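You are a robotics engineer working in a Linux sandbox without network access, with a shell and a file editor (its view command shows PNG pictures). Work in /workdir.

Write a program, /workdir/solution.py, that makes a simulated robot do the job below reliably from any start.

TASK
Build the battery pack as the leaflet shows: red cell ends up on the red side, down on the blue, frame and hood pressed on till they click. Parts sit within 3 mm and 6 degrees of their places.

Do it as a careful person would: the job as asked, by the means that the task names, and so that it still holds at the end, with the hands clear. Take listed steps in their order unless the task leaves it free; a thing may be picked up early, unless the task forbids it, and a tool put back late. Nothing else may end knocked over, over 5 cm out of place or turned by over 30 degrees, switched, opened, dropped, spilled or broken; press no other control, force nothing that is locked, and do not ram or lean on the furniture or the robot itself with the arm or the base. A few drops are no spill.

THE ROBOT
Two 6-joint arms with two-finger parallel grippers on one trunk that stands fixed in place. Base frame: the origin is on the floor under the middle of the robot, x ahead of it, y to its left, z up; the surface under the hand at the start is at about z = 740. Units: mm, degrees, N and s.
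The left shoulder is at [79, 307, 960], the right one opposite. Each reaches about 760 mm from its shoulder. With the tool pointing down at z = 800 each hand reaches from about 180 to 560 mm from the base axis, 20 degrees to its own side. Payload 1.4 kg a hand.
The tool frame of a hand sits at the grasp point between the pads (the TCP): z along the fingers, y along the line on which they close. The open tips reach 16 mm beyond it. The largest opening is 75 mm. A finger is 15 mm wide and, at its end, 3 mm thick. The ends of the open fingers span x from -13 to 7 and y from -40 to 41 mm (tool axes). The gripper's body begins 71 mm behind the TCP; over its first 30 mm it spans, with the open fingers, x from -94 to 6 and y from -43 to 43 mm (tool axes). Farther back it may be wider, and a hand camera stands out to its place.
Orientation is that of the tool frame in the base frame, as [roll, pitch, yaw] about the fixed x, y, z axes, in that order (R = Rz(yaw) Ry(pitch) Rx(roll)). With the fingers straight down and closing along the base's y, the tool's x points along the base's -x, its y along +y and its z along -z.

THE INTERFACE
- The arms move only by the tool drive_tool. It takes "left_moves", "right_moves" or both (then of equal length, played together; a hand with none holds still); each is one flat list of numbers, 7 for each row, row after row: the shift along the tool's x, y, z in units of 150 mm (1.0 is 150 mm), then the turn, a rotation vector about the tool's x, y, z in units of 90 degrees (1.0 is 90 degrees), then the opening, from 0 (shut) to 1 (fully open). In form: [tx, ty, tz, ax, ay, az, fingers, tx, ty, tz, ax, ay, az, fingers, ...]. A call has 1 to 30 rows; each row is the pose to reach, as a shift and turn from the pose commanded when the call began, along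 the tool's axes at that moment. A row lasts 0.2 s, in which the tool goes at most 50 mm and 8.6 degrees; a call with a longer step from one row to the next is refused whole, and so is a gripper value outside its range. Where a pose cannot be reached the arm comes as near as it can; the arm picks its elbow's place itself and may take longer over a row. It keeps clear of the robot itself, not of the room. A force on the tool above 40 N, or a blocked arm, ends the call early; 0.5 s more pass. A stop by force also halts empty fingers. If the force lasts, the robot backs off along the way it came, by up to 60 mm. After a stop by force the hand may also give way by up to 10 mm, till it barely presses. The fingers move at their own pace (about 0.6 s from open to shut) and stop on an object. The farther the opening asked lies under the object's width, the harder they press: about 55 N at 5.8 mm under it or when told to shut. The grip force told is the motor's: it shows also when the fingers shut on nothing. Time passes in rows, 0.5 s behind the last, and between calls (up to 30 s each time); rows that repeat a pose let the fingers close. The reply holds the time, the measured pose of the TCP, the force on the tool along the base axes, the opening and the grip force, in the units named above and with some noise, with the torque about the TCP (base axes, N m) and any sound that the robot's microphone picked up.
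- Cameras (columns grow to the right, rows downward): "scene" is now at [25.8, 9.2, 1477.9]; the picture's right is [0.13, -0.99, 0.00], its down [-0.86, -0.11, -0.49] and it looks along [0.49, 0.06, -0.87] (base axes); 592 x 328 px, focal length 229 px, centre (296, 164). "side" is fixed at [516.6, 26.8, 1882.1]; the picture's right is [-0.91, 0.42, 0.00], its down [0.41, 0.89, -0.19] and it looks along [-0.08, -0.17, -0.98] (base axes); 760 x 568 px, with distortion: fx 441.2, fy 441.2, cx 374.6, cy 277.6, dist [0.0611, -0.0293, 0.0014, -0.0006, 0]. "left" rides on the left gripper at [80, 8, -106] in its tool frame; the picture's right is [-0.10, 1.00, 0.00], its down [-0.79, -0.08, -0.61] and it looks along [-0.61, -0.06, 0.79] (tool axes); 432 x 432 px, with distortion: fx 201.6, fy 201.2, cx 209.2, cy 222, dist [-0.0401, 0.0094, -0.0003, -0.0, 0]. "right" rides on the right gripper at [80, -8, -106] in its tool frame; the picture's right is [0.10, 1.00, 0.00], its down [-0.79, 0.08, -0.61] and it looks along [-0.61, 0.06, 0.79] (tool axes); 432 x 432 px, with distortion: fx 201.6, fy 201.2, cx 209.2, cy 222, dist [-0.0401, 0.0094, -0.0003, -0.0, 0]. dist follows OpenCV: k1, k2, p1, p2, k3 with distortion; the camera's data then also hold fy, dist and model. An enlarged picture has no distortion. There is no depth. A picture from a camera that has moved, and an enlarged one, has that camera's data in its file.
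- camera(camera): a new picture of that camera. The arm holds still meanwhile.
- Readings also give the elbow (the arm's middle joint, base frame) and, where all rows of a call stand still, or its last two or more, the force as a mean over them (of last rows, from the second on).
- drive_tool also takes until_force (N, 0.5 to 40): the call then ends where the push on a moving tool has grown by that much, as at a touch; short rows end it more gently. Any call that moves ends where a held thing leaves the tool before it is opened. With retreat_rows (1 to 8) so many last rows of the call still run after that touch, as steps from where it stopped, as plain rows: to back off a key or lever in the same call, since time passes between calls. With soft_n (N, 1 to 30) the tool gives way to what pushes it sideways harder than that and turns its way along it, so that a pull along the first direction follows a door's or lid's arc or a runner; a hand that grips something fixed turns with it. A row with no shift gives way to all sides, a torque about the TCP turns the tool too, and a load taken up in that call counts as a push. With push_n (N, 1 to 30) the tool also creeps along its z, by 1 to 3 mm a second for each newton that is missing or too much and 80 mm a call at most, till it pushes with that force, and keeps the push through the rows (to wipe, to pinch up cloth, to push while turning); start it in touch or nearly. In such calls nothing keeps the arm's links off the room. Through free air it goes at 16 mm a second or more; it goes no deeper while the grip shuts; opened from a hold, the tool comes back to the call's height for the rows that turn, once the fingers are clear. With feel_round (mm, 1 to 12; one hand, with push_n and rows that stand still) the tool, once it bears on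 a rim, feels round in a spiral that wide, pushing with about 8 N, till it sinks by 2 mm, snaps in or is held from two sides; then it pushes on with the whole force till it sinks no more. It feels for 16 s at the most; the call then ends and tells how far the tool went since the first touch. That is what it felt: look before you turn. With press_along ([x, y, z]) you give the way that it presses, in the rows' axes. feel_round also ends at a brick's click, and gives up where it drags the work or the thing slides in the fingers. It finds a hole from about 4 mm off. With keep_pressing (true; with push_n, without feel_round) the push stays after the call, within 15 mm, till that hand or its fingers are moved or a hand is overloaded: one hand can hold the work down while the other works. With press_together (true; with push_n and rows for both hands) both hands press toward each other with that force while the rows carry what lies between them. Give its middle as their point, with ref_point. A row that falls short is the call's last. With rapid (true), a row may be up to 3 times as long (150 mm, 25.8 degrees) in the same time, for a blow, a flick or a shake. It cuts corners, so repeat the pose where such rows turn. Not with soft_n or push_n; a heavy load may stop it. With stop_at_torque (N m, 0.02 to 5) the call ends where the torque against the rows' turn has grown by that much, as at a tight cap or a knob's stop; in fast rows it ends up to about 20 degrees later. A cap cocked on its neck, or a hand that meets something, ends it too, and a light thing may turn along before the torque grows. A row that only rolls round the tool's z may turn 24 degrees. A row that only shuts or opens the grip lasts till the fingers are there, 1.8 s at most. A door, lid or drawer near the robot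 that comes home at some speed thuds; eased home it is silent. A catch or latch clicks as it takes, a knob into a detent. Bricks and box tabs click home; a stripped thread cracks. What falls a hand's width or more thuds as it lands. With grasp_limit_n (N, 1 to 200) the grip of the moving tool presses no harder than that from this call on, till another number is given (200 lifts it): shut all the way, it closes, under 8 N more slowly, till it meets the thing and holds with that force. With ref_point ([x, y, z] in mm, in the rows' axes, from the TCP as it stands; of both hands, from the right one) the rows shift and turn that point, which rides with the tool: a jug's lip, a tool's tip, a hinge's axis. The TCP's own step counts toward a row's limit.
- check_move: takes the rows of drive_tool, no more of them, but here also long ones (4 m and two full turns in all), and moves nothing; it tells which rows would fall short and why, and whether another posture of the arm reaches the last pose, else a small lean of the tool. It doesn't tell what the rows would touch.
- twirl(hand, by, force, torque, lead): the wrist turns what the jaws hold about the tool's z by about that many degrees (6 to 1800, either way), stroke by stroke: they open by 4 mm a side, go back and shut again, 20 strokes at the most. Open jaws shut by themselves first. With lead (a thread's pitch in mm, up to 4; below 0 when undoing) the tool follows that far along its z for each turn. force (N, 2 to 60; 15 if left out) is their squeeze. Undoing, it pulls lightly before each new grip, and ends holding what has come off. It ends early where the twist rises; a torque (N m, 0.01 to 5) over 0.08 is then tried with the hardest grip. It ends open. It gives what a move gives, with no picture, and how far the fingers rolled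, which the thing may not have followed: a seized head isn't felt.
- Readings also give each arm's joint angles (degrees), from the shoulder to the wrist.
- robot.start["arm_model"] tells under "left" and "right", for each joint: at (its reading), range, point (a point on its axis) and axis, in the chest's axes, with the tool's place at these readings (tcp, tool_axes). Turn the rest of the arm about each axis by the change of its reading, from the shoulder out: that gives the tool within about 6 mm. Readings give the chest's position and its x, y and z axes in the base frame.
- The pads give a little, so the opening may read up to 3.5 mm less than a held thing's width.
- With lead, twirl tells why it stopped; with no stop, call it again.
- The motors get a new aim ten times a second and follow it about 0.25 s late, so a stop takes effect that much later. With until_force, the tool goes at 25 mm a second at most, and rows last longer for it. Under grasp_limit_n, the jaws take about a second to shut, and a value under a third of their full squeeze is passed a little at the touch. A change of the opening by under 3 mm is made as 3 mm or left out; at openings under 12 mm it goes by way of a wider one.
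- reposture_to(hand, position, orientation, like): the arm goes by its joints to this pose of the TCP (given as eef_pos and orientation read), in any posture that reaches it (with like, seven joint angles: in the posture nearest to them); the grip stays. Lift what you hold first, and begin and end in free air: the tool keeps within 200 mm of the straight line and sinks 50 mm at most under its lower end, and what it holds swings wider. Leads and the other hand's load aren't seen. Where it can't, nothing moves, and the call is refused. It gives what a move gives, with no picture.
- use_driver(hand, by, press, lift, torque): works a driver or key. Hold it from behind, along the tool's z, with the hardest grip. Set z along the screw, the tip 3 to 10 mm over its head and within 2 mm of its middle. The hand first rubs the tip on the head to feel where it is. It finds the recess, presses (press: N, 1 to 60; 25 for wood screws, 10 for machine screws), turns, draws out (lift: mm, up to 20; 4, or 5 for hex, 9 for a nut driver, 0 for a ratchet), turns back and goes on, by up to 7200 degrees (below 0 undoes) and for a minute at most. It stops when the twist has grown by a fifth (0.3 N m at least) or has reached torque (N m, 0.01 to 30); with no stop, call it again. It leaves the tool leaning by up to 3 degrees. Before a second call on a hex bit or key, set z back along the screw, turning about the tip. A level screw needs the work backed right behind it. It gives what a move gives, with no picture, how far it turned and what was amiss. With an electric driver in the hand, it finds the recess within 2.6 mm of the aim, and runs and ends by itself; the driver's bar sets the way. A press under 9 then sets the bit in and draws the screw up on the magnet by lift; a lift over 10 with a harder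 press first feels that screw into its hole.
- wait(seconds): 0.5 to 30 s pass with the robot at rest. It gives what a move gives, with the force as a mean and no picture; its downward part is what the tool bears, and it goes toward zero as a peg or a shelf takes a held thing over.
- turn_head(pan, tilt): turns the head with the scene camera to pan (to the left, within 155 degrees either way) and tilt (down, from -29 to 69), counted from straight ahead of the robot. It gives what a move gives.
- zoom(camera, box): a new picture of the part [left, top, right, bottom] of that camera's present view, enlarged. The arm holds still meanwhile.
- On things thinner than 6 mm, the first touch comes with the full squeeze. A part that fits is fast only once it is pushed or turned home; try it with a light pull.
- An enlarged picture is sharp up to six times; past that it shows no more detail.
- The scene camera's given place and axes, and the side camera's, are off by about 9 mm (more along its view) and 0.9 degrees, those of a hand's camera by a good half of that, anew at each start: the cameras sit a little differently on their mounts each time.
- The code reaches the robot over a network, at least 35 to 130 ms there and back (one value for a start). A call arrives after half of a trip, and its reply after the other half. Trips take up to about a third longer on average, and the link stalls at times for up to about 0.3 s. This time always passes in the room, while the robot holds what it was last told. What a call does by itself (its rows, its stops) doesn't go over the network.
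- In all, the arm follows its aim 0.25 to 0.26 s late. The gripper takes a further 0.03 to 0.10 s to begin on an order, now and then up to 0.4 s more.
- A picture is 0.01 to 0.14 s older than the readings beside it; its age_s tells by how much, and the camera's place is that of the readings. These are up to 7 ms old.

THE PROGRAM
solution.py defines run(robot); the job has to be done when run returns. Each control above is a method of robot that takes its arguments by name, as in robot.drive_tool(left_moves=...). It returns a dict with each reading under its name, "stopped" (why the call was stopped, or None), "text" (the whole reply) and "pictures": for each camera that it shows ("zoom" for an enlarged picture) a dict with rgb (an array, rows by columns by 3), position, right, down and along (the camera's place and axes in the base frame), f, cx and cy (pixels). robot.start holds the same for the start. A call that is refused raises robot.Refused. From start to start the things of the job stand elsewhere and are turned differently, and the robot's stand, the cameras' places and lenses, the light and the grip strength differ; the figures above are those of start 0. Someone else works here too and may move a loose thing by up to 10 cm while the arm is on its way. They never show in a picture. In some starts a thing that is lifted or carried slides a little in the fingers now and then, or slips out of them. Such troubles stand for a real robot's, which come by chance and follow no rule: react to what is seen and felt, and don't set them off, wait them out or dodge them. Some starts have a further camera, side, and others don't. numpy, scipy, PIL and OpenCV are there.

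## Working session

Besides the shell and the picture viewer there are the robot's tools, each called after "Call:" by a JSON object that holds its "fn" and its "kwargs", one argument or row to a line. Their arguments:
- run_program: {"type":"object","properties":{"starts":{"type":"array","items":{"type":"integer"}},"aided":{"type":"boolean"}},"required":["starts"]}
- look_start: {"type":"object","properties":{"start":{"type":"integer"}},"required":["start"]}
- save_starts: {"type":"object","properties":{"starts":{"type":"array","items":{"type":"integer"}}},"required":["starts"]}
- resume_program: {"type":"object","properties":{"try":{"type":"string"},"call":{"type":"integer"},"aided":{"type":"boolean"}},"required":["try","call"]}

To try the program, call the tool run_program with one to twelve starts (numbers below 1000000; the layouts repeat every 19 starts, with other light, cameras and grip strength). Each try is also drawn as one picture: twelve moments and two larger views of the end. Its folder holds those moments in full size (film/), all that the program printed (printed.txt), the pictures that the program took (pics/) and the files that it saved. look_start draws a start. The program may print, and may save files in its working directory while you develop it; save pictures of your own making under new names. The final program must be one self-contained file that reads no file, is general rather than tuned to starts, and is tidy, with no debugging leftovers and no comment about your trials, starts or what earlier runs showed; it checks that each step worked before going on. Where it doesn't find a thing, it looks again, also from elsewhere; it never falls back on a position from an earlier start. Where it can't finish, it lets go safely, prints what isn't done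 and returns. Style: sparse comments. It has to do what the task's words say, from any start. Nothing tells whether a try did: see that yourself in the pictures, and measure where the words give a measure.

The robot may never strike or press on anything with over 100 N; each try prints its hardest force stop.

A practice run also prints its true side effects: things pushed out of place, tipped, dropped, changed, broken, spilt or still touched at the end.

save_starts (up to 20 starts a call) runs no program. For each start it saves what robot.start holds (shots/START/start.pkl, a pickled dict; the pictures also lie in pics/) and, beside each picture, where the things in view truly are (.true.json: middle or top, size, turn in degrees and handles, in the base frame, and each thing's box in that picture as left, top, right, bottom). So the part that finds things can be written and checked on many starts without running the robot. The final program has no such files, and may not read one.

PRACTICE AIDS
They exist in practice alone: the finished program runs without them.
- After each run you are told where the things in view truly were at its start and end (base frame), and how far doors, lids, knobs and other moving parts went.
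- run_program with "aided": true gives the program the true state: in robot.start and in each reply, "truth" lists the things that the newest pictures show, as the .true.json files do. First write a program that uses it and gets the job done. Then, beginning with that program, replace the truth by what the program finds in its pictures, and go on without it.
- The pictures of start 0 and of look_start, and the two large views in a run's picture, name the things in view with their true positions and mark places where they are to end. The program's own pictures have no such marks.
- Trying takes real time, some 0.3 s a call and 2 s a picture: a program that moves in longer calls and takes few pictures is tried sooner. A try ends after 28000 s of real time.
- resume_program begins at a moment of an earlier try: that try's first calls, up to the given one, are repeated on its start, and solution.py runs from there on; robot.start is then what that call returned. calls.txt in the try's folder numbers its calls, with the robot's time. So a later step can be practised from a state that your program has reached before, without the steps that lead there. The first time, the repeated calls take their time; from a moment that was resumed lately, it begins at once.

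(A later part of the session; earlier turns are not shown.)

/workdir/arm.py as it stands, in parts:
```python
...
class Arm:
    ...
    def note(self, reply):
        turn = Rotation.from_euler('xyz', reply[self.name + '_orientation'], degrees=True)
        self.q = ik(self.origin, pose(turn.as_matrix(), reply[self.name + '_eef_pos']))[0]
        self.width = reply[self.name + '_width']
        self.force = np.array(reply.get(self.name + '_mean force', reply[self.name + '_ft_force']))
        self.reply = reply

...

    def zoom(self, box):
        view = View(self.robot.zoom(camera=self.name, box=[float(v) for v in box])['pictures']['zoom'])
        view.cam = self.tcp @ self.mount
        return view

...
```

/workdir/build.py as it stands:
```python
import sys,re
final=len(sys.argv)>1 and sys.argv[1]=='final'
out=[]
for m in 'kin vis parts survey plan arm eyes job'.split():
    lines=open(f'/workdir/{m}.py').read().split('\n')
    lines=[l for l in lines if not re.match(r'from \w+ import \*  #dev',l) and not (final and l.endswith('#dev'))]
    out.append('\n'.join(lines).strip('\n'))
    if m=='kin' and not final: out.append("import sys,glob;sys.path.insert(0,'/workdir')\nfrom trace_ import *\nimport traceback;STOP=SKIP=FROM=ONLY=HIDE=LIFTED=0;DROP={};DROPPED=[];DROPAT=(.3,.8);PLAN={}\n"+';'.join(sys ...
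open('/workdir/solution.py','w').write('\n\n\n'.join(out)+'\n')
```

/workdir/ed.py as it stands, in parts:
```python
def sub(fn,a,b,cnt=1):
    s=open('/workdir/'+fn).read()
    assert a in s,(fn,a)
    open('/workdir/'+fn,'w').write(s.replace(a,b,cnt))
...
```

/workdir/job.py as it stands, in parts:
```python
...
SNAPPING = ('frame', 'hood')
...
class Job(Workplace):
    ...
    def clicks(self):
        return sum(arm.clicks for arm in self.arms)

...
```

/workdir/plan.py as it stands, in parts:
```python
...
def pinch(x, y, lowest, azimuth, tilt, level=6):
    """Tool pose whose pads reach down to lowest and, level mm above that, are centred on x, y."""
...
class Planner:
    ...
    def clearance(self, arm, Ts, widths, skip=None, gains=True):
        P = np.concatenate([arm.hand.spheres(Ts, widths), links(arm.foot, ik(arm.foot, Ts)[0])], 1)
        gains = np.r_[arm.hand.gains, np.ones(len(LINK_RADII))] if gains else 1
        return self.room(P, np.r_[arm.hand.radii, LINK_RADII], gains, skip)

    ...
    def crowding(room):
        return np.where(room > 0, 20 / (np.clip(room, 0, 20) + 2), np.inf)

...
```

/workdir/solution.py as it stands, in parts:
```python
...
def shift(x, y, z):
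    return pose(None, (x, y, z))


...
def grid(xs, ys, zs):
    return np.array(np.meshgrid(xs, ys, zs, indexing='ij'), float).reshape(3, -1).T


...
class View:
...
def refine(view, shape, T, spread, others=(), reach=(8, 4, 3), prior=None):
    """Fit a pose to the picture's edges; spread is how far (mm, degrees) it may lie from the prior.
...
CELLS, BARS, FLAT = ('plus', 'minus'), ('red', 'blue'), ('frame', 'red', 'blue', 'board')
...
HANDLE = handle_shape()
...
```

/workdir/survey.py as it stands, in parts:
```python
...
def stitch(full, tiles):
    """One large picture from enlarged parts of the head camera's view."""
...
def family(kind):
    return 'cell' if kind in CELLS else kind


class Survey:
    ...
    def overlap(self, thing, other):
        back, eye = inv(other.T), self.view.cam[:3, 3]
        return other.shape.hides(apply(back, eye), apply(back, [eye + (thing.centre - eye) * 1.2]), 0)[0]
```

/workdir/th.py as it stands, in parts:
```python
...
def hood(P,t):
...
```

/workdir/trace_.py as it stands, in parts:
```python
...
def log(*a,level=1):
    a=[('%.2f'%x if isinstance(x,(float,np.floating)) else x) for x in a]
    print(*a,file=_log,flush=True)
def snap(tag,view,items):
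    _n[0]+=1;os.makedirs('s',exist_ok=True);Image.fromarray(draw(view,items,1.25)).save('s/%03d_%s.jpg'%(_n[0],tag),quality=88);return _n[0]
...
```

```bash
cd /workdir && cat vis.py parts.py
```

```text
from kin import *  #dev


class Shape:
    """Boxes and upright rods, with the edges and colours that a picture shows of them."""

    def __init__(self):
        self.points, self.tangents, self.boxes, self.rods, self.paints = [], [], [], [], []

    def paint(self, colour, weight, points, normals=(0, 0, 1)):
        points = np.array(points, float)
        self.paints.append((colour, weight, points, np.broadcast_to(normals, points.shape)))

    def line(self, a, b, gap=2.5):
        a, b = np.array(a, float), np.array(b, float)
        n = max(1, int(norm(b - a) / gap + .37))
        self.points += list(a + np.outer((np.arange(n) + .5) / n, b - a))
        self.tangents += [(b - a) / norm(b - a)] * n

    def rect(self, x0, x1, y0, y1, z, gap=2.5):
        corners = [(x0, y0, z), (x1, y0, z), (x1, y1, z), (x0, y1, z)]
        for i in range(4):
            self.line(corners[i - 1], corners[i], gap)

    def ring(self, x, y, z, r, n=24):
        for a in np.arange(n) * 2 * np.pi / n:
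            self.points.append(np.array([x + r * np.cos(a), y + r * np.sin(a), z]))
            self.tangents.append(np.array([-np.sin(a), np.cos(a), 0]))

    def box(self, x0, x1, y0, y1, z0, z1, edges='tbv', gap=2.5):
        """edges: those of the top (t), of the bottom (b) and the vertical ones (v)."""
        self.boxes.append(np.array([[min(x0, x1), min(y0, y1), z0], [max(x0, x1), max(y0, y1), z1]], float))
        if 't' in edges:
            self.rect(x0, x1, y0, y1, z1, gap)
        if 'b' in edges:
            self.rect(x0, x1, y0, y1, z0, gap)
        if 'v' in edges:
            for x, y, _ in grid((x0, x1), (y0, y1), 0):
                self.line((x, y, z0), (x, y, z1), gap * .7)

    def rod(self, x, y, r, z0, z1):
        self.rods.append((x, y, r, z0, z1))

    def joined(self, other, at):
        """This shape with another one standing at that point."""
        s = Shape()
        s.points, s.tangents = self.points + [p + at for p in other.points], self.tangents + other.tangents
        s.boxes += self.boxes + [box + at for box in other.boxes]
        s.rods = self.rods + [tuple(np.add(rod, (at[0], at[1], 0, at[2], at[2]))) for rod in other.rods]
        return s

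    def above(self, z):
        """The boxes and rods that reach over this height."""
        s = Shape()
        s.boxes, s.rods = [box for box in self.boxes if box[1, 2] > z], self.rods
        return s

    def edges(self, eye):
        points, tangents = list(self.points), list(self.tangents)
        for x, y, r, z0, z1 in self.rods:
            d = eye[:2] - (x, y)
            middle, half = np.arctan2(d[1], d[0]), np.arccos(min(1, r / norm(d)))
            n = int((z1 - z0) / 1.7 + .37)
            for a in (middle - half, middle + half):
                points += [(x + r * np.cos(a), y + r * np.sin(a), z0 + (z1 - z0) * (k + .5) / n) for k in range(n)]
                tangents += [(0, 0, 1.)] * n
        return np.array(points), np.array(tangents)

    def hides(self, eye, P, grow=-.25):
        d = P - eye
        d = np.where(np.abs(d) < 1e-9, 1e-9, d)
        end = 1 - (.8 + 2 * max(grow, 0)) / norm(d)
        out = np.zeros(len(P), bool)
        for lo, hi in self.boxes:
            a, b = (lo - grow - eye) / d, (hi + grow - eye) / d
            out |= np.maximum(np.minimum(a, b).max(1), 0) < np.minimum(np.maximum(a, b).min(1), end)
        A = (d[:, :2] ** 2).sum(1)
        for x, y, r, z0, z1 in self.rods:
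            e = eye[:2] - (x, y)
            B = d[:, :2] @ e
            s = np.sqrt(np.maximum(B * B - A * (e @ e - (r + grow) ** 2), 0))
            a, b = (z0 - grow - eye[2]) / d[:, 2], (z1 + grow - eye[2]) / d[:, 2]
            enter = np.maximum(np.maximum((-B - s) / A, np.minimum(a, b)), 0)
            out |= enter < np.minimum(np.minimum((s - B) / A, np.maximum(a, b)), end)
        return out

    def distance(self, P):
        gaps = [np.maximum(lo - P, P - hi) for lo, hi in self.boxes]
        gaps += [np.stack([norm(P[..., :2] - (x, y)) - r, np.maximum(z0 - P[..., 2], P[..., 2] - z1)], -1)
                 for x, y, r, z0, z1 in self.rods]
        return np.min([norm(np.maximum(d, 0)) + np.minimum(d.max(-1), 0) for d in gaps], 0)

    def bounds(self):
        corners = self.boxes + [np.array([[x - r, y - r, z0], [x + r, y + r, z1]]) for x, y, r, z0, z1 in self.rods]
        return np.min(corners, (0, 1)), np.max(corners, (0, 1))

    def corners(self):
        return grid(*np.transpose(self.bounds()))


def ramp(x, lo, hi):
    return np.clip((x - lo) / (hi - lo), 0, 1).astype(np.float32)


def camera_pose(picture):
    u, _, v = np.linalg.svd(np.array([picture['right'], picture['down'], picture['along']]).T)
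    return pose(u @ v, picture['position'])


class View:
    def __init__(self, picture):
        self.rgb, self.f, self.centre = picture['rgb'], picture['f'], np.array([picture['cx'], picture['cy']]) - .5
        self.cam = camera_pose(picture)
        self.size = np.array(self.rgb.shape[1::-1])
        self.img = cv2.GaussianBlur(self.rgb.astype(np.float32), (0, 0), .9)
        self.gx = cv2.Sobel(self.img, cv2.CV_32F, 1, 0, scale=.125)
        self.gy = cv2.Sobel(self.img, cv2.CV_32F, 0, 1, scale=.125)
        self.level = cv2.GaussianBlur(self.img.mean(2), (0, 0), 2) + 25
        self.edge_maps = []

    def colours(self, bench):
        """How much each pixel looks like each colour, given the colour of the bench top."""
        r, g, b = np.moveaxis(self.img / bench.astype(np.float32) + .08, 2, 0)
        s = (r + g + b) / 3
        grey = ramp((np.maximum(np.maximum(r, g), b) - np.minimum(np.minimum(r, g), b)) / s, .42, .28)
        tint = (b - r) / s
        return dict(red=ramp((r - 1.25 * np.maximum(g, b)) / s, .15, .5),
                    blue=ramp((b - np.maximum(r, g)) / s, .22, .5),
                    green=ramp((g - r) / s, .12, .3) * ramp((g - b) / s, -.1, 0),
                    yellow=ramp((g - b) / s, .3, .55) * ramp((r - g) / s, 0, .15),
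                    white=ramp(s, 1.35, 1.7) * grey, black=ramp(s, .75, .6) * grey,
                    clear=ramp(tint, .05, .13) * ramp(tint, .55, .4) * ramp((b - g) / s, -.01, .04),
                    bench=ramp(np.hypot(r - g, b - g) / s, .13, .08) * ramp(s, .55, .65) * ramp(s, 1.6, 1.45))

    def pixel(self, X):
        return X[..., :2] / np.maximum(X[..., 2:], 1) * self.f + self.centre

    def inside(self, uv, rim=3):
        return ((uv > rim) & (uv < self.size - 1 - rim)).all(-1)

    @staticmethod
    def sample(img, uv):
        uv = uv.astype(np.float32)
        return cv2.remap(img, uv[..., 0], uv[..., 1], cv2.INTER_LINEAR, borderMode=cv2.BORDER_REPLICATE)

    @staticmethod
    def strength(across, along, level):
        w = np.maximum(across - 1.5 * along - .6, 0) / level
        return w * w / (w * w + .045 ** 2)

    def peaks(self, uv, n, reach):
        """Offsets and strengths of the edges that cross each normal."""
        s = np.arange(-reach - 1, reach + 2.)
        t = n[:, ::-1] * (-1, 1)
        at = uv[:, None] + s[None, :, None] * n[:, None]
        gx = sum(self.sample(self.gx, at + k * t[:, None]) for k in (-1.5, 0, 1.5)) / 3
        gy = sum(self.sample(self.gy, at + k * t[:, None]) for k in (-1.5, 0, 1.5)) / 3
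        across, along = (norm(gx * d[:, None, :1] + gy * d[:, None, 1:]) for d in (n, t))
        a, b, c = across[:, :-2], across[:, 1:-1], across[:, 2:]
        top = (b > a) & (b >= c) & self.inside(at[:, 1:-1])
        return (s[1:-1] + top * .5 * (a - c) / np.minimum(a - 2 * b + c, -1e-6),
                top * self.strength(across, along, self.sample(self.level, at))[:, 1:-1])

    def edge_map(self, k):
        """Nearness of edges whose normal points the k-th of eight ways."""
        for a in np.arange(len(self.edge_maps), 8) * np.pi / 8:
            c, s = np.float32(np.cos(a)), np.float32(np.sin(a))
            w = self.strength(norm(self.gx * c + self.gy * s), norm(self.gy * c - self.gx * s), self.level)
            w = cv2.GaussianBlur(cv2.dilate(w, np.ones((3, 3))), (0, 0), 1.2)
            self.edge_maps.append(w - .5 * cv2.GaussianBlur(w, (0, 0), 7))
        return self.edge_maps[k]


def painted(view, maps, shape, poses):
    """How well the colours in the picture agree with the shape at each of these poses (camera frame)."""
    total = np.zeros(len(poses))
    for colour, weight, P, N in shape.paints:
        turned = poses[:, :3, :3].transpose(0, 2, 1)
        X = P @ turned + poses[:, None, :3, 3]
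        uv = view.pixel(X)
        u, v = np.moveaxis(np.clip(np.round(uv), 0, view.size - 1).astype(int), 2, 0)
        seen = (((N @ turned) * X).sum(2) < -.15 * norm(X)) & view.inside(uv, 0)
        total += weight * ((maps[colour][v, u] * seen).sum(1) + .2) / (seen.sum(1) + .5)
    return total


def visible(view, shape, T, others=()):
    """Edge points of the shape at T (camera frame) that nothing hides, with their pixels and normals."""
    eye = inv(T)[:3, 3]
    P, tangents = shape.edges(eye)
    X = apply(T, P)
    uv = view.pixel(X)
    t = view.pixel(X + .1 * tangents @ T[:3, :3].T) - uv
    ok = (X[:, 2] > 20) & view.inside(uv) & (norm(t) * X[:, 2] > .025 * view.f) & ~shape.hides(eye, P)
    for other, at in others:
        ok[ok] = ~other.hides(inv(at)[:3, 3], apply(inv(at), X[ok]), .4)
    return P[ok], uv[ok], (t[ok] / norm(t[ok])[:, None])[:, ::-1] * (-1, 1)


def match(offsets, strengths, guess, sigma):
    k = strengths * np.exp(-.5 * ((offsets - guess[:, None]) / sigma) ** 2)
    total = k.sum(1) + 1e-9
    return (k * offsets).sum(1) / total, total / (total + .15)


def refine(view, shape, T, spread, others=(), reach=(8, 4, 3), prior=None):
    """Fit a pose to the picture's edges; spread is how far (mm, degrees) it may lie from the prior.

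    Gives the pose, the share of the edges that were found, and the information matrix of the fit.
    """
    prior = T if prior is None else prior
    stiff = np.diag(1 / np.square(spread))
    for r in reach:
        P, uv, n = visible(view, shape, T, others)
        if len(P) < 12:
            return T, 0., stiff
        offsets, strengths = view.peaks(uv, n, r)
        X = apply(T, P)
        slope = np.c_[n, -(n * X[:, :2]).sum(1) / X[:, 2]] * view.f / X[:, 2:] @ T[:3, :3]
        J, x, x0 = np.c_[slope, np.cross(P, slope) * DEG], np.zeros(6), untwist(inv(T) @ prior)
        for sigma in np.geomspace(r * .55, max(.8, r * .2), 6):
            target, weight = match(offsets, strengths, J @ x, sigma)
            weighted = J.T * weight / (4 * sigma ** 2)
            information = weighted @ J + stiff
            x = np.linalg.solve(information, weighted @ target + stiff @ x0)
        T = T @ twist(x)
    return T, float(match(offsets, strengths, J @ x, 1.)[1].mean()), information


def slide(view, shape, poses, span, others=()):
    """Of these poses, each slid across the picture by up to span pixels, the one whose edges agree best."""
    span = int(np.clip(span, 3, 150))
    pad = span + 1
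    maps = [np.pad(view.edge_map(k), pad) for k in range(8)]
    g = np.arange(-span, span + 1) / span
    bias = 1 - .1 * (g[:, None] ** 2 + g ** 2)
    best = (0, poses[0])
    for T in poses:
        P, uv, n = visible(view, shape, T, others)
        if len(P) < 12:
            continue
        ways = np.round(np.arctan2(n[:, 1], n[:, 0]) / np.pi * 8).astype(int) % 8
        total = bias * sum(maps[k][v:v + 2 * span + 1, u:u + 2 * span + 1]
                           for (u, v), k in zip(np.round(uv).astype(int) + 1, ways)) / (len(P) + 20)
        v, u = np.unravel_index(total.argmax(), total.shape)
        if total[v, u] > best[0]:
            step = np.array([u - span, v - span, 0]) * apply(T, P)[:, 2].mean() / view.f
            best = (total[v, u], shift(*step) @ T)
    return best[1]
from vis import *  #dev

# Part frames: x across, y along, z up from the underside. The pack's frame lies on the bench, blue side at +x.
POCKETS = [(x, y) for x in (-13, 13) for y in (-26, 0, 26)]
PINS = [(x, y) for x in (-13, 13) for y in (-44, 44)]
STUD = 24.
CELLS, BARS, FLAT = ('plus', 'minus'), ('red', 'blue'), ('frame', 'red', 'blue', 'board')


def circle(x, y, r, zs, n=12):
    return np.array([(x + r * np.cos(a), y + r * np.sin(a), z) for z in zs for a in np.arange(n) * 2 * np.pi / n])


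def border(x, y, z):
    return np.r_[grid((-x, x), np.linspace(-y, y, 9), z), grid(np.linspace(-x, x, 5), (-y, y), z)]


def base_shape():
    s = Shape()
    s.box(-54.1, 54.1, -84.2, 84.2, 0, 10, 't', 6)
    s.box(-34.9, -28.5, -56, 56, 14.2, 33.8)
    s.box(28.5, 34.9, -56, 56, 14.2, 33.8, 'tv')
    s.box(-28.5, 28.5, -55, 55, 10, 33, '')
    s.box(-28.4, 28.4, -50, 50, 33.8, 43.7, 'tv')
    for x, y in POCKETS:
        s.ring(x, y, 43.7, 10.9, 18)
    for k in (-1, 1):
        s.rod(0, 13 * k, 5, 43.7, 71)
        s.ring(0, 13 * k, 72, 4.4, 10)
        s.line((-43.5, 64.5 * k, 19.5), (43.5, 64.5 * k, 19.5), 6)
        s.box(-43.5, 43.5, 57 * k, 64.5 * k, 10, 19.5, '')
        for j in (-1, 1):
            s.box(36 * k, 43.5 * k, 16 * j, 64.5 * j, 10, 19.5, '')
            s.box(39 * k, 49 * k, 69 * j, 79 * j, 10, 14, '')
            s.line((43.5 * k, 16 * j, 19.5), (43.5 * k, 64.5 * j, 19.5), 6)
    s.paint('black', .5, grid(range(-24, 25, 8), range(-45, 46, 9), 44))
    s.paint('red', .5, grid((-34, -31), range(-52, 53, 8), 33.8))
    s.paint('red', -.3, border(47, 70, 12))
    return s


def cell_shape(red_up):
    s = Shape()
    red, plain, way = (70, 0, 1) if red_up else (0, 70, -1)
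    s.rod(0, 0, 10.55, 1, 69)
    for z, r, n in ((.1, 9.9, 24), (0, 8.7, 16), (55.7, 10.55, 28), (63.9, 10.55, 28), (69.9, 9.8, 24), (70, 4.6, 10)):
        s.ring(0, 0, plain + way * z, r, n)
    body, cap = circle(0, 0, 8, plain + way * np.arange(12, 48, 5)), circle(0, 0, 9, [red - 3 * way])
    s.paint('green', .7 if red_up else 1., body, body * (1, 1, 0) / 8)
    s.paint('green', -.2, circle(0, 0, 5, [plain]), (0, 0, -way))
    s.paint('red', -.7, circle(0, 0, 7.5, [plain]), (0, 0, -way))
    if red_up:
        s.paint('red', .3, cap, cap * (1, 1, 0) / 9)
        s.paint('red', .2, circle(0, 0, 7.5, [red]))
    return s


def lying_cell_colours():
    s, sides = Shape(), np.array([(-.77, -.64, 0), (-1, 0, 0), (-.77, .64, 0)])
    for colour, weight, zs in (('green', .5, range(4, 53, 6)), ('white', .2, (58, 61)), ('red', .3, (66, 68))):
        s.paint(colour, weight, [10.3 * side + (0, 0, z) for z in zs for side in sides], np.tile(sides, (len(zs), 1)))
    s.paint('green', -.25, grid(0, (-19, 19), range(4, 70, 9)), (-1, 0, 0))
    return s


def frame_shape():
    s = Shape()
    s.box(-28.5, 28.5, -50, 50, 0, 12)
    for x, y in POCKETS:
        s.ring(x, y, 12, 12.3, 20)
    for x, y in PINS:
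        s.rod(x, y, 2, 12, 18)
        s.ring(x, y, 19, 1.2, 6)
    s.paint('white', 1, np.r_[border(26, 47, 12), grid(0, (-40, -13, 13, 40), 12)])
    s.paint('white', -.5, border(39, 60, 6))
    s.paint('white', -.5, [(x, y, 6) for x, y in POCKETS])
    return s


def bar_shape(colour, r):
    s = Shape()
    s.box(-10, 10, -49.5, 49.5, 0, 8)
    s.rect(-4.1, 4.1, -35.6, 35.6, 8)
    for y in (-44, 44):
        s.ring(0, y, 8, 2.9, 10)
    s.rod(0, STUD, r, 8, 26.5)
    s.ring(0, STUD, 28, r - 1.5, 14)
    s.ring(0, STUD, 26.5, r, 14)
    s.paint(colour, 1, border(7.5, 47, 8))
    s.paint(colour, -.7, border(18, 58, 4))
    s.paint('yellow', .15, [(0, STUD, z) for z in (16, 20, 24, 28)])
    return s


def fallen_bar_colours(colour, up):
    s, ys = Shape(), np.linspace(-46, 46, 11)
    s.paint(colour, .9, np.r_[grid(10 * up, ys, 4), grid(6.5 * up, ys, (0, 8))], (up, 0, 0))
    s.paint(colour, -.7, np.r_[grid(0, ys, (-15, 23)), grid(5 * up, (-58, 58), 4)], (up, 0, 0))
    s.paint('yellow', .25, grid(2 * up, STUD, (18, 22, 26)), (up, 0, 0))
    return s


def board_shape():
    s = Shape()
    s.box(-24, 24, -36, 36, 0, 3)
    s.box(-10.9, 10.9, -6.8, 6.8, 3, 18.8, gap=2)
    s.rect(-8, 8, -4, 4, 18.8, 2)
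    for x, y, r, colour in ((-13, STUD, 7.5, 'red'), (13, -STUD, 6, 'blue')):
        s.ring(x, y, 3, r, 16)
        s.ring(x, y, 3, r + 2.9, 20)
        s.paint(colour, .2, circle(x, y, r + 1.5, [3]))
    s.paint('green', .7, border(22, 34, 3))
    s.paint('green', -.6, border(30, 42, 2))
    s.paint('white', .1, border(9.5, 5.5, 18.8))
    return s


def handle_shape():
    s = Shape()
    s.box(-5.3, 5.3, -21.8, 21.8, 83, 99, gap=2)
    return s


def hood_shape():
    s = handle_shape()
    s.box(-32.5, 32.5, -54, 54, 0, 83, gap=3)
    for k in (-1, 1):
        s.paint('clear', .4, grid(31 * k, np.linspace(-50, 50, 7), np.linspace(4, 79, 5)), (k, 0, 0))
        s.paint('clear', .2, grid(np.linspace(-29, 29, 5), 52 * k, np.linspace(4, 79, 5)), (0, k, 0))
    s.paint('black', .2, grid(0, range(-16, 17, 4), 98))
    s.paint('black', -.2, grid(0, range(-16, 17, 4), -15), (0, 0, -1))
    return s


def holder_shape():
    s = Shape()
    s.box(-50, 50, -75, 75, 0, 22, gap=4)
    s.paint('yellow', 1, np.r_[border(47, 72, 22), border(8, 65, 22)])
    s.paint('yellow', -.7, border(66, 90, 11))
    return s


def finger_section(z):
    """Back edge (x) and thickness of a finger at this z of the tool."""
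    return np.interp(z, (-60, -18.7, 16), (-72, -36.8, -5.2)), np.interp(z, (-60, -31.7, -11.4, 16), (25, 15.8, 7.5, 2.9))


def finger_outline(width):
    s = Shape()
    flank = [(5.4, 3.06, 14.5), (5.6, 7.48, -11.35), (5.8, 15.78, -31.66)]
    inner = [(4.2, 3.95, -36.66), (7.1, .18, 3.34), (5.3, 0, 16), (-5.2, 0, 16), (-17.2, 0, 3.34), (-36.8, 1.25, -18.66)]
    for k in (-1, 1):
        for chain, gap in ((flank, 2), (inner, 2.5), ([(5.3, 0, 16), (5.3, 2, 16)], .4)):
            chain = (np.array(chain) + (0, width / 2, 0)) * (1, k, 1)
            for a, b in zip(chain, chain[1:]):
                s.line(a, b, gap)
    return s


def gripper_shape(width, whole=False):
    s = Shape()
    s.box(-94, 8, -60, 60, -100, -58, '')
    if whole:
        s.box(-90, 2, -46, 46, -260, -100, '')
        s.box(0, 105, -28, 28, -128, -84, '')
    levels = (16.5, 12, 7, 1, -6, -13, -21, -30, -40, -50, -60)
    for z1, z0 in zip(levels, levels[1:]):
        back, thick = finger_section(z0)
        for k in (-1, 1):
            s.box(back, 7, k * width / 2, k * (width / 2 + thick), z0, z1, '')
    return s


SHAPES = dict(base=base_shape(), plus=cell_shape(True), minus=cell_shape(False), frame=frame_shape(),
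              red=bar_shape('red', 6), blue=bar_shape('blue', 4.5), board=board_shape(), hood=hood_shape(),
              holder=holder_shape())
HANDLE = handle_shape()
NAMES = dict(plus='cell with its red end up', minus='cell with its red end down', frame='frame', red='red bus bar',
             blue='blue bus bar', board='circuit board', hood='hood')
SEATS = ([('minus', shift(13, y, 14)) for y in (0, -26, 26)] + [('plus', shift(-13, y, 14)) for y in (0, -26, 26)] +
         [('frame', shift(0, 0, 72)), ('blue', pose(rz(180), (13, 0, 84))), ('red', shift(-13, 0, 84)),
          ('board', shift(0, 0, 92)), ('hood', shift(0, 0, 34))])
UPRIGHT, CELL_LYING, HOOD_LYING = pose(), pose(ry(90), (-35, 0, 10.5)), pose(ry(90), (-41.5, 0, 32.5))
HOOD_ON_END, HOOD_ON_HANDLE = pose(rx(90), (0, 41.5, 54)), pose(ry(149.5), (-21, 0, 88))
BAR_FALLEN = {up: pose(ry(-90 * up), (4 * up, 0, 10)) for up in (-1, 1)}


def symmetries(kind):
    return np.array([pose(rz(a)) for a in range(0, 360, 10 if kind in CELLS else 180 if kind in ('frame', 'hood') else 360)])


class Thing:
    def __init__(self, kind, T, shape=None):
        self.kind, self.T, self.shape = kind, T, shape or SHAPES[kind]
        self.rough = T  # where the head camera saw it; None once a hand camera has
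        self.middle = np.mean(self.shape.bounds(), 0)

    @property
    def centre(self):
        return apply(self.T, self.middle)

    def is_like(self, other):
        return self.kind == other.kind and norm(self.centre - other.centre) < 15 and self.T[:3, 2] @ other.T[:3, 2] > .9

    def reversed(self):
        """The same cell, taken for one of the other row."""
        return Thing(CELLS[self.kind == CELLS[0]], self.T @ pose(rx(180), (0, 0, 70)))
```

```bash
cd /workdir && cat survey.py; python3 build.py final; wc solution.py; grep -n '#' solution.py; awk 'length>130' solution.py | wc -l; cat > lint.py <<'EOF'
import ast,builtins,sys,re
src=open('/workdir/solution.py').read()
tree=ast.parse(src)
ns={}
exec(compile(src,'solution','exec'),ns)
import symtable
def walk(t):
    for s in t.get_symbols():
        if s.is_global() and s.is_referenced() and s.get_name() not in ns and not hasattr(builtins,s.get_name()): print('UNDEFINED',s.get_name(),'in',t.get_name())
        if t.get_type()=='function' and s.is_local() and s.is_assigned() and not s.is_referenced() and s.get_name()!='_' and not any(s.get_name() in [x.get_name() for x in c.get_symbols()] for c in alld(t)): print('unused local',s.get_name(),'in',t.get_name())
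        if t.get_type()=='function' and s.is_parameter() and not s.is_referenced() and s.get_name() not in('self','.0') and not any(s.get_name() in [x.get_name() for x in c.get_symbols()] for c in alld(t)): print('unused param',s.get_name(),'in',t.get_name())
    for c in t.get_children(): walk(c)
def alld(t):
    for c in t.get_children():
        yield c; yield from alld(c)
walk(symtable.symtable(src,'s','exec'))
words=re.findall(r'\w+',src)
for n in ast.walk(tree):
    if isinstance(n,(ast.FunctionDef,ast.ClassDef)) and words.count(n.name)<2 and n.name not in('run','__init__'): print('unused def',n.name)
for k in ns:
    if not k.startswith('__') and words.count(k)<2 and k!='run': print('unused name',k)
stores={n.attr for n in ast.walk(tree) if isinstance(n,ast.Attribute) and isinstance(n.ctx,ast.Store)}
loads={n.attr for n in ast.walk(tree) if isinstance(n,ast.Attribute) and isinstance(n.ctx,ast.Load)}
print('attrs never read',stores-loads)
print('long lines',[(i+1,len(l)) for i,l in enumerate(src.split('\n')) if len(l)>130])
EOF
python3 lint.py
```

```text
from parts import *  #dev


def stitch(full, tiles):
    """One large picture from enlarged parts of the head camera's view."""
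    f = tiles[0]['f']
    k = f / full['f']
    size = tuple(np.round(np.array(full['rgb'].shape[1::-1]) * k).astype(int))
    coarse = cv2.resize(full['rgb'], size, interpolation=cv2.INTER_LINEAR).astype(np.float32)
    out, cx, cy = coarse.copy(), full['cx'] * k, full['cy'] * k
    for tile in tiles:
        s = f / tile['f']
        M = np.array([[s, 0, cx - tile['cx'] * s], [0, s, cy - tile['cy'] * s]])
        part = cv2.warpAffine(tile['rgb'].astype(np.float32), M, size, borderValue=(-1e4,) * 3)
        ok = part[..., 0] >= 0
        out[ok] = part[ok] * np.median((coarse[ok] + 1) / (part[ok] + 1), axis=0)
    return dict(full, rgb=np.clip(out, 0, 255).astype(np.uint8), f=f, cx=cx, cy=cy)


def spread_out(spots, yaws, rest):
    poses = np.tile([pose(rz(a), (0, 0, TABLE)) @ rest for a in yaws], (len(spots), 1, 1, 1))
    poses[..., :2, 3] += np.asarray(spots)[:, None]
    return poses.reshape(-1, 4, 4)


def loose(T, along, yaw, firm=.3, tilt=.3):
    """Spread of a pose that may slide and turn on the bench, in the thing's own axes."""
    up = np.abs(T[2, :3]) > .7
    return np.r_[np.where(up, firm, along), np.where(up, yaw, tilt)]


def family(kind):
    return 'cell' if kind in CELLS else kind


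class Survey:
    """What one picture shows on the bench."""
    STEP = 4.
    # kind, way of resting, colour, height of that colour, size, turns to try, least score, colours if not the shape's
    SOUGHT = [('holder', UPRIGHT, 'yellow', 22, 90, range(0, 180, 4), .55),
              ('frame', UPRIGHT, 'white', 12, 60, range(0, 180, 4), .5),
              ('board', UPRIGHT, 'green', 3, 50, range(0, 360, 6), .45),
              ('red', UPRIGHT, 'red', 8, 50, range(0, 360, 4), .55),
              ('blue', UPRIGHT, 'blue', 8, 50, range(0, 360, 4), .55),
              ('hood', HOOD_LYING, 'clear', 32, 70, range(0, 360, 10), .5),
              ('hood', UPRIGHT, 'clear', 42, 70, range(0, 180, 10), .5),
              ('hood', HOOD_ON_END, 'clear', 54, 70, range(0, 360, 10), .5),
              ('hood', HOOD_ON_HANDLE, 'clear', 52, 70, range(0, 360, 10), .5),
              ('plus', UPRIGHT, 'green', 30, 20, [0], .55),
              ('minus', UPRIGHT, 'green', 45, 20, [0], .5),
              ('plus', CELL_LYING, 'green', 12, 30, range(0, 360, 10), .55, lying_cell_colours())]
    SOUGHT += [(kind, rest, kind, 16, 40, range(0, 360, 4), .55, fallen_bar_colours(kind, up))
               for kind in BARS for up, rest in BAR_FALLEN.items()]

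    def __init__(self, view, bench=None):
        self.view, self.eye = view, inv(view.cam)
        xs, ys = np.arange(130, 900, self.STEP), np.arange(-800, 820, self.STEP)
        self.xy = grid(xs, ys, 0)[:, :2].reshape(len(xs), -1, 2)
        middle = (np.abs(self.xy - (400, 0)) < (170, 400)).all(2) & (self.plan(view.level, 0) > 0)
        self.maps = view.colours(np.median(self.plan(view.img, 0)[middle], axis=0))
        self.bench = bench
        if bench is None:
            self.find_bench()

    def find_bench(self):
        bare = cv2.morphologyEx((self.plan(self.maps['bench'], 0) > .5).astype(np.uint8), cv2.MORPH_OPEN, np.ones((5, 5)))
        label = cv2.connectedComponents(bare, connectivity=4)[1]
        largest = label == np.bincount(label[label > 0]).argmax()
        self.walls = self.find_leaflet() + self.find_bins()
        hull = cv2.convexHull(cv2.findNonZero(largest.astype(np.uint8)))
        self.bench = cv2.fillConvexPoly(np.zeros_like(bare), hull, 1) > 0
        for wall in self.walls:
            self.bench &= ~self.covered(wall, 0)

    def plan(self, img, z):
        """The picture as a plan of the level z over the bench."""
        uv = self.view.pixel(apply(self.eye, np.dstack([self.xy, np.full(self.xy.shape[:2], TABLE + z)])))
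        return (self.view.sample(img, uv).T * self.view.inside(uv, 0).T).T

    def covered(self, thing, z):
        X = np.c_[self.xy.reshape(-1, 2), np.full(self.xy[..., 0].size, TABLE + z)]
        eye = self.view.cam[:3, 3]
        beyond = eye + (X - eye) * (eye[2] - TABLE + 9) / (eye[2] - TABLE - z)
        back = inv(thing.T)
        return thing.shape.hides(apply(back, eye), apply(back, beyond), 2).reshape(self.xy.shape[:2])

    def blobs(self, colour, least):
        mask = cv2.morphologyEx((self.plan(self.maps[colour], 0) > .4).astype(np.uint8), cv2.MORPH_CLOSE, np.ones((3, 3)))
        n, label, stats, _ = cv2.connectedComponentsWithStats(mask)
        return [self.xy[label == i] for i in range(1, n) if stats[i, 4] * self.STEP ** 2 > least]

    def find_leaflet(self):
        found = [b for b in self.blobs('white', 7000) if b[:, 0].max() > 880 and abs(b[:, 1].mean()) < 450]
        if not found:
            return []
        blob = max(found, key=len)
        foot = np.array([(blob[blob[:, 1] == y, 0].min(), y) for y in np.unique(blob[:, 1])])
        slope, x0 = max(((s, x - s * y) for s in np.arange(-.3, .3, .01) for x, y in foot[::6]),
                        key=lambda line: (np.abs(foot[:, 0] - line[0] * foot[:, 1] - line[1]) < 5).sum())
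        ys = foot[np.abs(foot[:, 0] - slope * foot[:, 1] - x0) < 7, 1]
        middle, half = (ys.min() + ys.max()) / 2, max(np.ptp(ys) / 2, 420 - np.ptp(ys) / 2) + 4
        s = Shape()
        s.box(0, 200, -half, half, -10, 300, '')
        return [Thing('wall', pose(rz(-np.arctan(slope) / DEG) @ ry(24), (x0 + slope * middle, middle, TABLE)), s)]

    def find_bins(self):
        walls = []
        for side in (-1, 1):
            found = [b for b in self.blobs('blue', 4000) if side * b[:, 1].mean() > 250]
            if found:
                blob = np.vstack(found)
                x, y = np.percentile(blob[:, 0], .5) - 4, side * (np.percentile(side * blob[:, 1], 1) - 4)
                s = Shape()
                for back, top in ((0, 85), (20, 175), (120, 240)):
                    s.box(0, 500, side * back, side * 350, 0, top, '')
                walls.append(Thing('wall', shift(x, y, TABLE), s))
        return walls

    def search(self, taken, kind, rest, colour, height, size, yaws, least, colours=None):
        """The best places for one way that a part can rest, each with its score."""
        colours, k = colours or SHAPES[kind], int(size / self.STEP) | 1
        level = self.plan(self.maps[colour], height)
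        dense = cv2.blur(level, (k, k)) * self.bench * (cv2.blur(level, (31, 31)) < (.4 if kind in CELLS else 2))
        for other in taken:
            if other.kind not in ('holder', 'hood') or other.kind == kind:
                dense = dense * ~self.covered(Thing(other.kind, other.T, other.shape.above(20 * (other.kind == 'base'))), height)
        peak = (dense > .08) & (dense > (.35 if kind in CELLS else .75) * cv2.dilate(dense, np.ones((k, k))))
        spots = self.xy[peak][np.argsort(-dense[peak])[:1500]]
        if not len(spots):
            return []
        poses, found = spread_out(spots, yaws, rest), []
        score = np.concatenate([painted(self.view, self.maps, colours, self.eye @ poses[i:i + 4000])
                                for i in range(0, len(poses), 4000)])
        spots, turn = np.repeat(spots, len(yaws), 0), np.arange(len(score)) % len(yaws)
        for _ in range(12 if kind in CELLS else 1):
            if score.max() < least:
                break
            near = norm(spots - spots[score.argmax()]) < size * .7
            for sector in [turn // 3 == j for j in range(len(yaws) // 3)] if kind == 'hood' else [True]:
                T = poses[np.where(near & sector, score, -1).argmax()]
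                found.append(self.fit(kind, T, colours))
                found += [self.fit(kind, perch, colours, bonus) for perch, bonus in self.perches(Thing(kind, T), taken)]
            score[near] = -1
        return found

    def perches(self, thing, supports):
        """Where else along its line of sight a thing may rest: on the holder, the hood or the base's plate."""
        ray = self.view.cam[:3, 3] - thing.centre
        for support in supports:
            top = 10 if support.kind == 'base' else apply(support.T, support.shape.corners())[:, 2].max() - TABLE
            pocket = support.kind == 'holder' and thing.kind in CELLS and lean(thing.T) < 45
            step = ray * (4 if pocket else top) / ray[2]
            under = apply(inv(support.T), np.r_[(thing.centre + step)[:2], TABLE + top - 1])
            if support.kind in ('holder', 'hood', 'base') and support.shape.distance(under) <= 0:
                yield shift(*step) @ thing.T, .1 * (support.kind != 'hood')

    def fit(self, kind, rest, colours, bonus=0):
        shape, T = SHAPES[kind], self.eye @ rest
        T = slide(self.view, shape, [T], 14 if kind == 'hood' else 6)
        ray = apply(self.view.cam, T[:3, 3]) - self.view.cam[:3, 3]
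        T = self.eye @ pose(rest[:3, :3], self.view.cam[:3, 3] + ray * (rest[2, 3] - self.view.cam[2, 3]) / ray[2])
        T, quality, _ = refine(self.view, shape, T, loose(rest, 6, 6), reach=(6, 4, 3))
        thing = Thing(kind, self.view.cam @ T)
        thing.note = (quality, painted(self.view, self.maps, colours, T[None])[0])  #dev
        score = quality + min(1, painted(self.view, self.maps, colours, T[None])[0]) + bonus
        return score * (quality > (.45 if kind in CELLS else .25)), thing

    def find_base(self):
        found = self.search([], 'base', UPRIGHT, 'black', 44, 60, range(-180, 180, 6), .6)
        return found[0][1] if found and found[0][0] > 1 else None

    def find_parts(self, kinds, taken, refuted=(), least=1.1):
        """The listed things, as far as they are seen beside those already taken."""
        self.all = []  #dev
        found = []
        for group in ({'holder'}, {'hood'}, {'cell', *FLAT}):
            wanted, chosen = [family(kind) for kind in kinds if family(kind) in group], []
            candidates = [(score - .15 * sum(thing.is_like(t) for t in refuted), thing)
                          for how in self.SOUGHT if family(how[0]) in wanted for score, thing in self.search(taken + found, *how)]
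            self.all += candidates  #dev
            for score, thing in sorted(candidates, key=lambda c: -c[0]):
                if score > max(least - .12 * (thing.kind == 'hood'), 1.2 * (thing.kind in CELLS)) and family(thing.kind) in wanted:
                    if not any(self.overlap(thing, rival) for rival in chosen):
                        wanted.remove(family(thing.kind))
                        chosen.append(thing)
            found += chosen
        return found

    def overlap(self, thing, other):
        back, eye = inv(other.T), self.view.cam[:3, 3]
        return other.shape.hides(apply(back, eye), apply(back, [eye + (thing.centre - eye) * 1.2]), 0)[0]
  2164  14296 107435 solution.py
13:STIFFNESS = np.array([80, 80, 80, 10, 10, 10]) * 1000 * DEG ** 2  # N mm for a degree squared
372:# Part frames: x across, y along, z up from the underside. The pack's frame lies on the bench, blue side at +x.
564:        self.rough = T  # where the head camera saw it; None once a hand camera has
614:    # kind, way of resting, colour, height of that colour, size, turns to try, least score, colours if not the shape's
767:# Heights of a part's underside over the bench: clear of the pack, meeting its guides, let go.
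772:# Where a fingertip may bear on a flat part to draw it nearer, and how far it draws.
1192:PLAY = np.array([.3, .5, .5, .6, .35, .3])  # degrees by which a joint trails its command
1411:# What the filter estimates: each arm's bias, the places of the base and of a loose thing, and the seat of a part in the fingers.
1710:            noise += np.diag([1, .3, 3, .5, .5, 2.5]) ** 2  # its walls' inner edges show through
1750:# Where the fingertips press on a part: height over its underside, and their opening.
6
UNDEFINED x in top
UNDEFINED y in top
UNDEFINED up in top
UNDEFINED kind in top
unused param at in joined
unused param z in above
unused local a in edges
unused param P in distance
unused local pad in slide
unused param x in circle
unused param y in circle
unused param r in circle
unused param n in circle
unused param rest in spread_out
unused param least in blobs
unused local label in blobs
unused local stats in blobs
unused local turn in search
unused param taken in find_parts
unused param refuted in find_parts
unused local group in find_parts
unused local z in pinch
unused local x in __init__
unused local tilts in __init__
unused local width in __init__
unused param skip in obstacles
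unused param skip in costs
unused local widths in costs
unused local hover in seatings
unused local across in toppling
unused param point in overlook
unused param swing in overlook
unused param tilt in overlook
unused param roll in overlook
unused param point in vantage
unused local raised in path
unused local home in path
unused local at in sweep
unused local step in sink
unused local play in push
unused local back in survey
unused param arm in occluders
unused local eye in occluders
unused local far in occluders
unused local way in find
unused local rolls in find
unused local turned in swung
unused param axis in turned
unused local others in find_handle
unused local view in observe
unused local middle in lies_askew
unused local proud in lies_askew
unused param seat in choose
unused local depth in choose
attrs never read {'force'}
long lines [(754, 131), (871, 137), (966, 131), (1374, 134), (1609, 139), (2032, 131)]
```

```bash
cd /workdir && cat > lint.py <<'EOF'
import ast,builtins,re
src=open('/workdir/solution.py').read()
tree=ast.parse(src)
ns={}
exec(compile(src,'solution','exec'),ns)
def names(n,ctx): return {x.id for x in ast.walk(n) if isinstance(x,ast.Name) and isinstance(x.ctx,ctx)}
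tops=[n for n in tree.body if isinstance(n,ast.FunctionDef)]+[m for n in tree.body if isinstance(n,ast.ClassDef) for m in n.body if isinstance(m,ast.FunctionDef)]
for f in tops:
    st,ld=names(f,ast.Store),names(f,ast.Load)
    args={a.arg for x in ast.walk(f) if isinstance(x,ast.arguments) for a in x.args+x.kwonlyargs+[y for y in (x.vararg,x.kwarg) if y]}
    defs={x.name for x in ast.walk(f) if isinstance(x,(ast.FunctionDef,ast.ExceptHandler))}
    for k in (st|args)-ld-{'_','self'}: print('unused',k,'in',f.name)
    for k in ld-st-args-defs-set(ns)-set(dir(builtins)): print('UNDEFINED',k,'in',f.name)
words=re.findall(r'\w+',src)
for n in ast.walk(tree):
    if isinstance(n,(ast.FunctionDef,ast.ClassDef)) and words.count(n.name)<2 and n.name not in('run','__init__'): print('unused def',n.name)
for k in ns:
    if not k.startswith('__') and words.count(k)<2 and k!='run': print('unused name',k)
stores={n.attr for n in ast.walk(tree) if isinstance(n,ast.Attribute) and isinstance(n.ctx,ast.Store)}
loads={n.attr for n in ast.walk(tree) if isinstance(n,ast.Attribute) and isinstance(n.ctx,ast.Load)}
print('attrs never read',stores-loads)
for i,l in enumerate(src.split('\n')):
    if len(l)>130: print(i+1,len(l),l)
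print('dev words',[w for w in ('log(','snap(','pickle','open(','glob','#dev','truth') if w in src])
EOF
python3 lint.py; cat ed.py; cat trace_.py
```

```text
attrs never read {'force'}
754 131                 if score > max(least - .12 * (thing.kind == 'hood'), 1.2 * (thing.kind in CELLS)) and family(thing.kind) in wanted:
871 137             rows += [(pinch(0, y, 2, a, t, 3.5), 20, 38, 4 + 8 * (abs(y) > 45), False) for y in (-47, -43, -5, 43, 47) for a in (90, 270)
966 131             room = np.min([self.clearance(arm, shift(0, 0, up) @ stop[ok], widths, skip) for up in (0, lift) for stop in stops], 0)
1374 134         boxes = [(6, 6, size + 6, size + 6)] + [(x, y, x + 150, y + 150) for x, y, _ in grid(*[np.linspace(6, size - 144, 3)] * 2, 0)]
1609 139         shown = [refine(view, HANDLE, T, (2, 2, 2, .3, .3, .3), others + [(hood.shape, T)], (5, 3))[1] or .52 for T in (seen, seen @ turn)]
2032 131             if abs(error[2]) < 1.8 and (thing.kind not in SNAPPING or self.clicks() > self.heard or attempt > 2 and error[2] < .8):
dev words []
def sub(fn,a,b,cnt=1):
    s=open('/workdir/'+fn).read()
    assert a in s,(fn,a)
    open('/workdir/'+fn,'w').write(s.replace(a,b,cnt))
def between(fn,a,b,new):
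    s=open('/workdir/'+fn).read();i=s.index(a);j=s.index(b,i) if b else len(s)
    open('/workdir/'+fn,'w').write(s[:i]+new+s[j:])
import numpy as np,os,pickle,time
from dev import draw
from PIL import Image
_log=open('log.txt','w');_n=[0];T0=time.time();now=[0]
def log(*a,level=1):
    a=[('%.2f'%x if isinstance(x,(float,np.floating)) else x) for x in a]
    print(*a,file=_log,flush=True)
def snap(tag,view,items):
    _n[0]+=1;os.makedirs('s',exist_ok=True);Image.fromarray(draw(view,items,1.25)).save('s/%03d_%s.jpg'%(_n[0],tag),quality=88);return _n[0]
def truths(r):
    t=r.get('truth',[]);t=t.get('things',t) if isinstance(t,dict) else t
    return [(x['name'].split()[-2][:4],[round(c) for c in x['centre']],round(x.get('tilt',0)),round(x['yaw'])) for x in t if x['name']!='thing']
KNOWN=('time_s','left_','right_','chest','head ','right joints','left joints','stops so far')
def extra(r):
    now[0]=r['time_s']
    for l in r['text'].split('\n'):
        if l and not l.startswith(KNOWN): log('  TEXT',r['time_s'],l[:300])
```

```bash
cd /workdir && cat > e_.py <<'EOF'
from ed import *
sub('survey.py',"""            for score, thing in sorted(candidates, key=lambda c: -c[0]):
                if score > max(least - .12 * (thing.kind == 'hood'), 1.2 * (thing.kind in CELLS)) and family(thing.kind) in wanted:
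                    if not any(self.overlap(thing, rival) for rival in chosen):
                        wanted.remove(family(thing.kind))
                        chosen.append(thing)
""","""            for score, thing in sorted(candidates, key=lambda c: -c[0]):
                needed = max(least - .12 * (thing.kind == 'hood'), 1.2 * (thing.kind in CELLS))
                if score > needed and family(thing.kind) in wanted and not any(self.overlap(thing, rival) for rival in chosen):
                    wanted.remove(family(thing.kind))
                    chosen.append(thing)
""")
sub('plan.py',"""            rows += [(pinch(0, y, 2, a, t, 3.5), 20, 38, 4 + 8 * (abs(y) > 45), False) for y in (-47, -43, -5, 43, 47) for a in (90, 270)
                     for t in [*range(-28, 44, 4), *range(44, 61, 2)]]
""","""            rows += [(pinch(0, y, 2, a, t, 3.5), 20, 38, 4 + 8 * (abs(y) > 45), False) for y in (-47, -43, -5, 43, 47)
                     for a in (90, 270) for t in [*range(-28, 44, 4), *range(44, 61, 2)]]
""")
sub('plan.py',"""            room = np.min([self.clearance(arm, shift(0, 0, up) @ stop[ok], widths, skip) for up in (0, lift) for stop in stops], 0)
            cost[ok] += self.crowding(room)
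""","""            rooms = [self.clearance(arm, shift(0, 0, up) @ stop[ok], widths, skip) for up in (0, lift) for stop in stops]
            cost[ok] += self.crowding(np.min(rooms, 0))
""")
sub('arm.py',"""        boxes = [(6, 6, size + 6, size + 6)] + [(x, y, x + 150, y + 150) for x, y, _ in grid(*[np.linspace(6, size - 144, 3)] * 2, 0)]
        full, *tiles = [self.robot.zoom(camera=self.name, box=[float(v) for v in box])['pictures']['zoom'] for box in boxes]
        view = View(stitch(full, tiles))
""","""        steps = np.linspace(6, size - 144, 3)
        tiles = [self.enlarged((x, y, x + 150, y + 150)) for x in steps for y in steps]
        view = View(stitch(self.enlarged((6, 6, size + 6, size + 6)), tiles))
""")
sub('arm.py',"""    def zoom(self, box):
        view = View(self.robot.zoom(camera=self.name, box=[float(v) for v in box])['pictures']['zoom'])
""","""    def enlarged(self, box):
        return self.robot.zoom(camera=self.name, box=[float(v) for v in box])['pictures']['zoom']

    def zoom(self, box):
        view = View(self.enlarged(box))
""")
sub('arm.py',"""self.name + '_ft_force']))
""","""self.name + '_ft_force']))  #dev
""")
sub('eyes.py',"""        shown = [refine(view, HANDLE, T, (2, 2, 2, .3, .3, .3), others + [(hood.shape, T)], (5, 3))[1] or .52 for T in (seen, seen @ turn)]
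""","""        shown = [refine(view, HANDLE, T, (2, 2, 2, .3, .3, .3), others + [(hood.shape, T)], (5, 3))[1] or .52
                 for T in (seen, seen @ turn)]
""")
sub('job.py',"""            if abs(error[2]) < 1.8 and (thing.kind not in SNAPPING or self.clicks() > self.heard or attempt > 2 and error[2] < .8):
""","""            snapped = self.clicks() > self.heard or attempt > 2 and error[2] < .8
            if abs(error[2]) < 1.8 and (snapped or thing.kind not in SNAPPING):
""")
EOF
PYTHONPATH=. python3 e_.py && python3 build.py final && python3 lint.py && cp solution.py old/final_042.py
```

```text
attrs never read set()
dev words []
```

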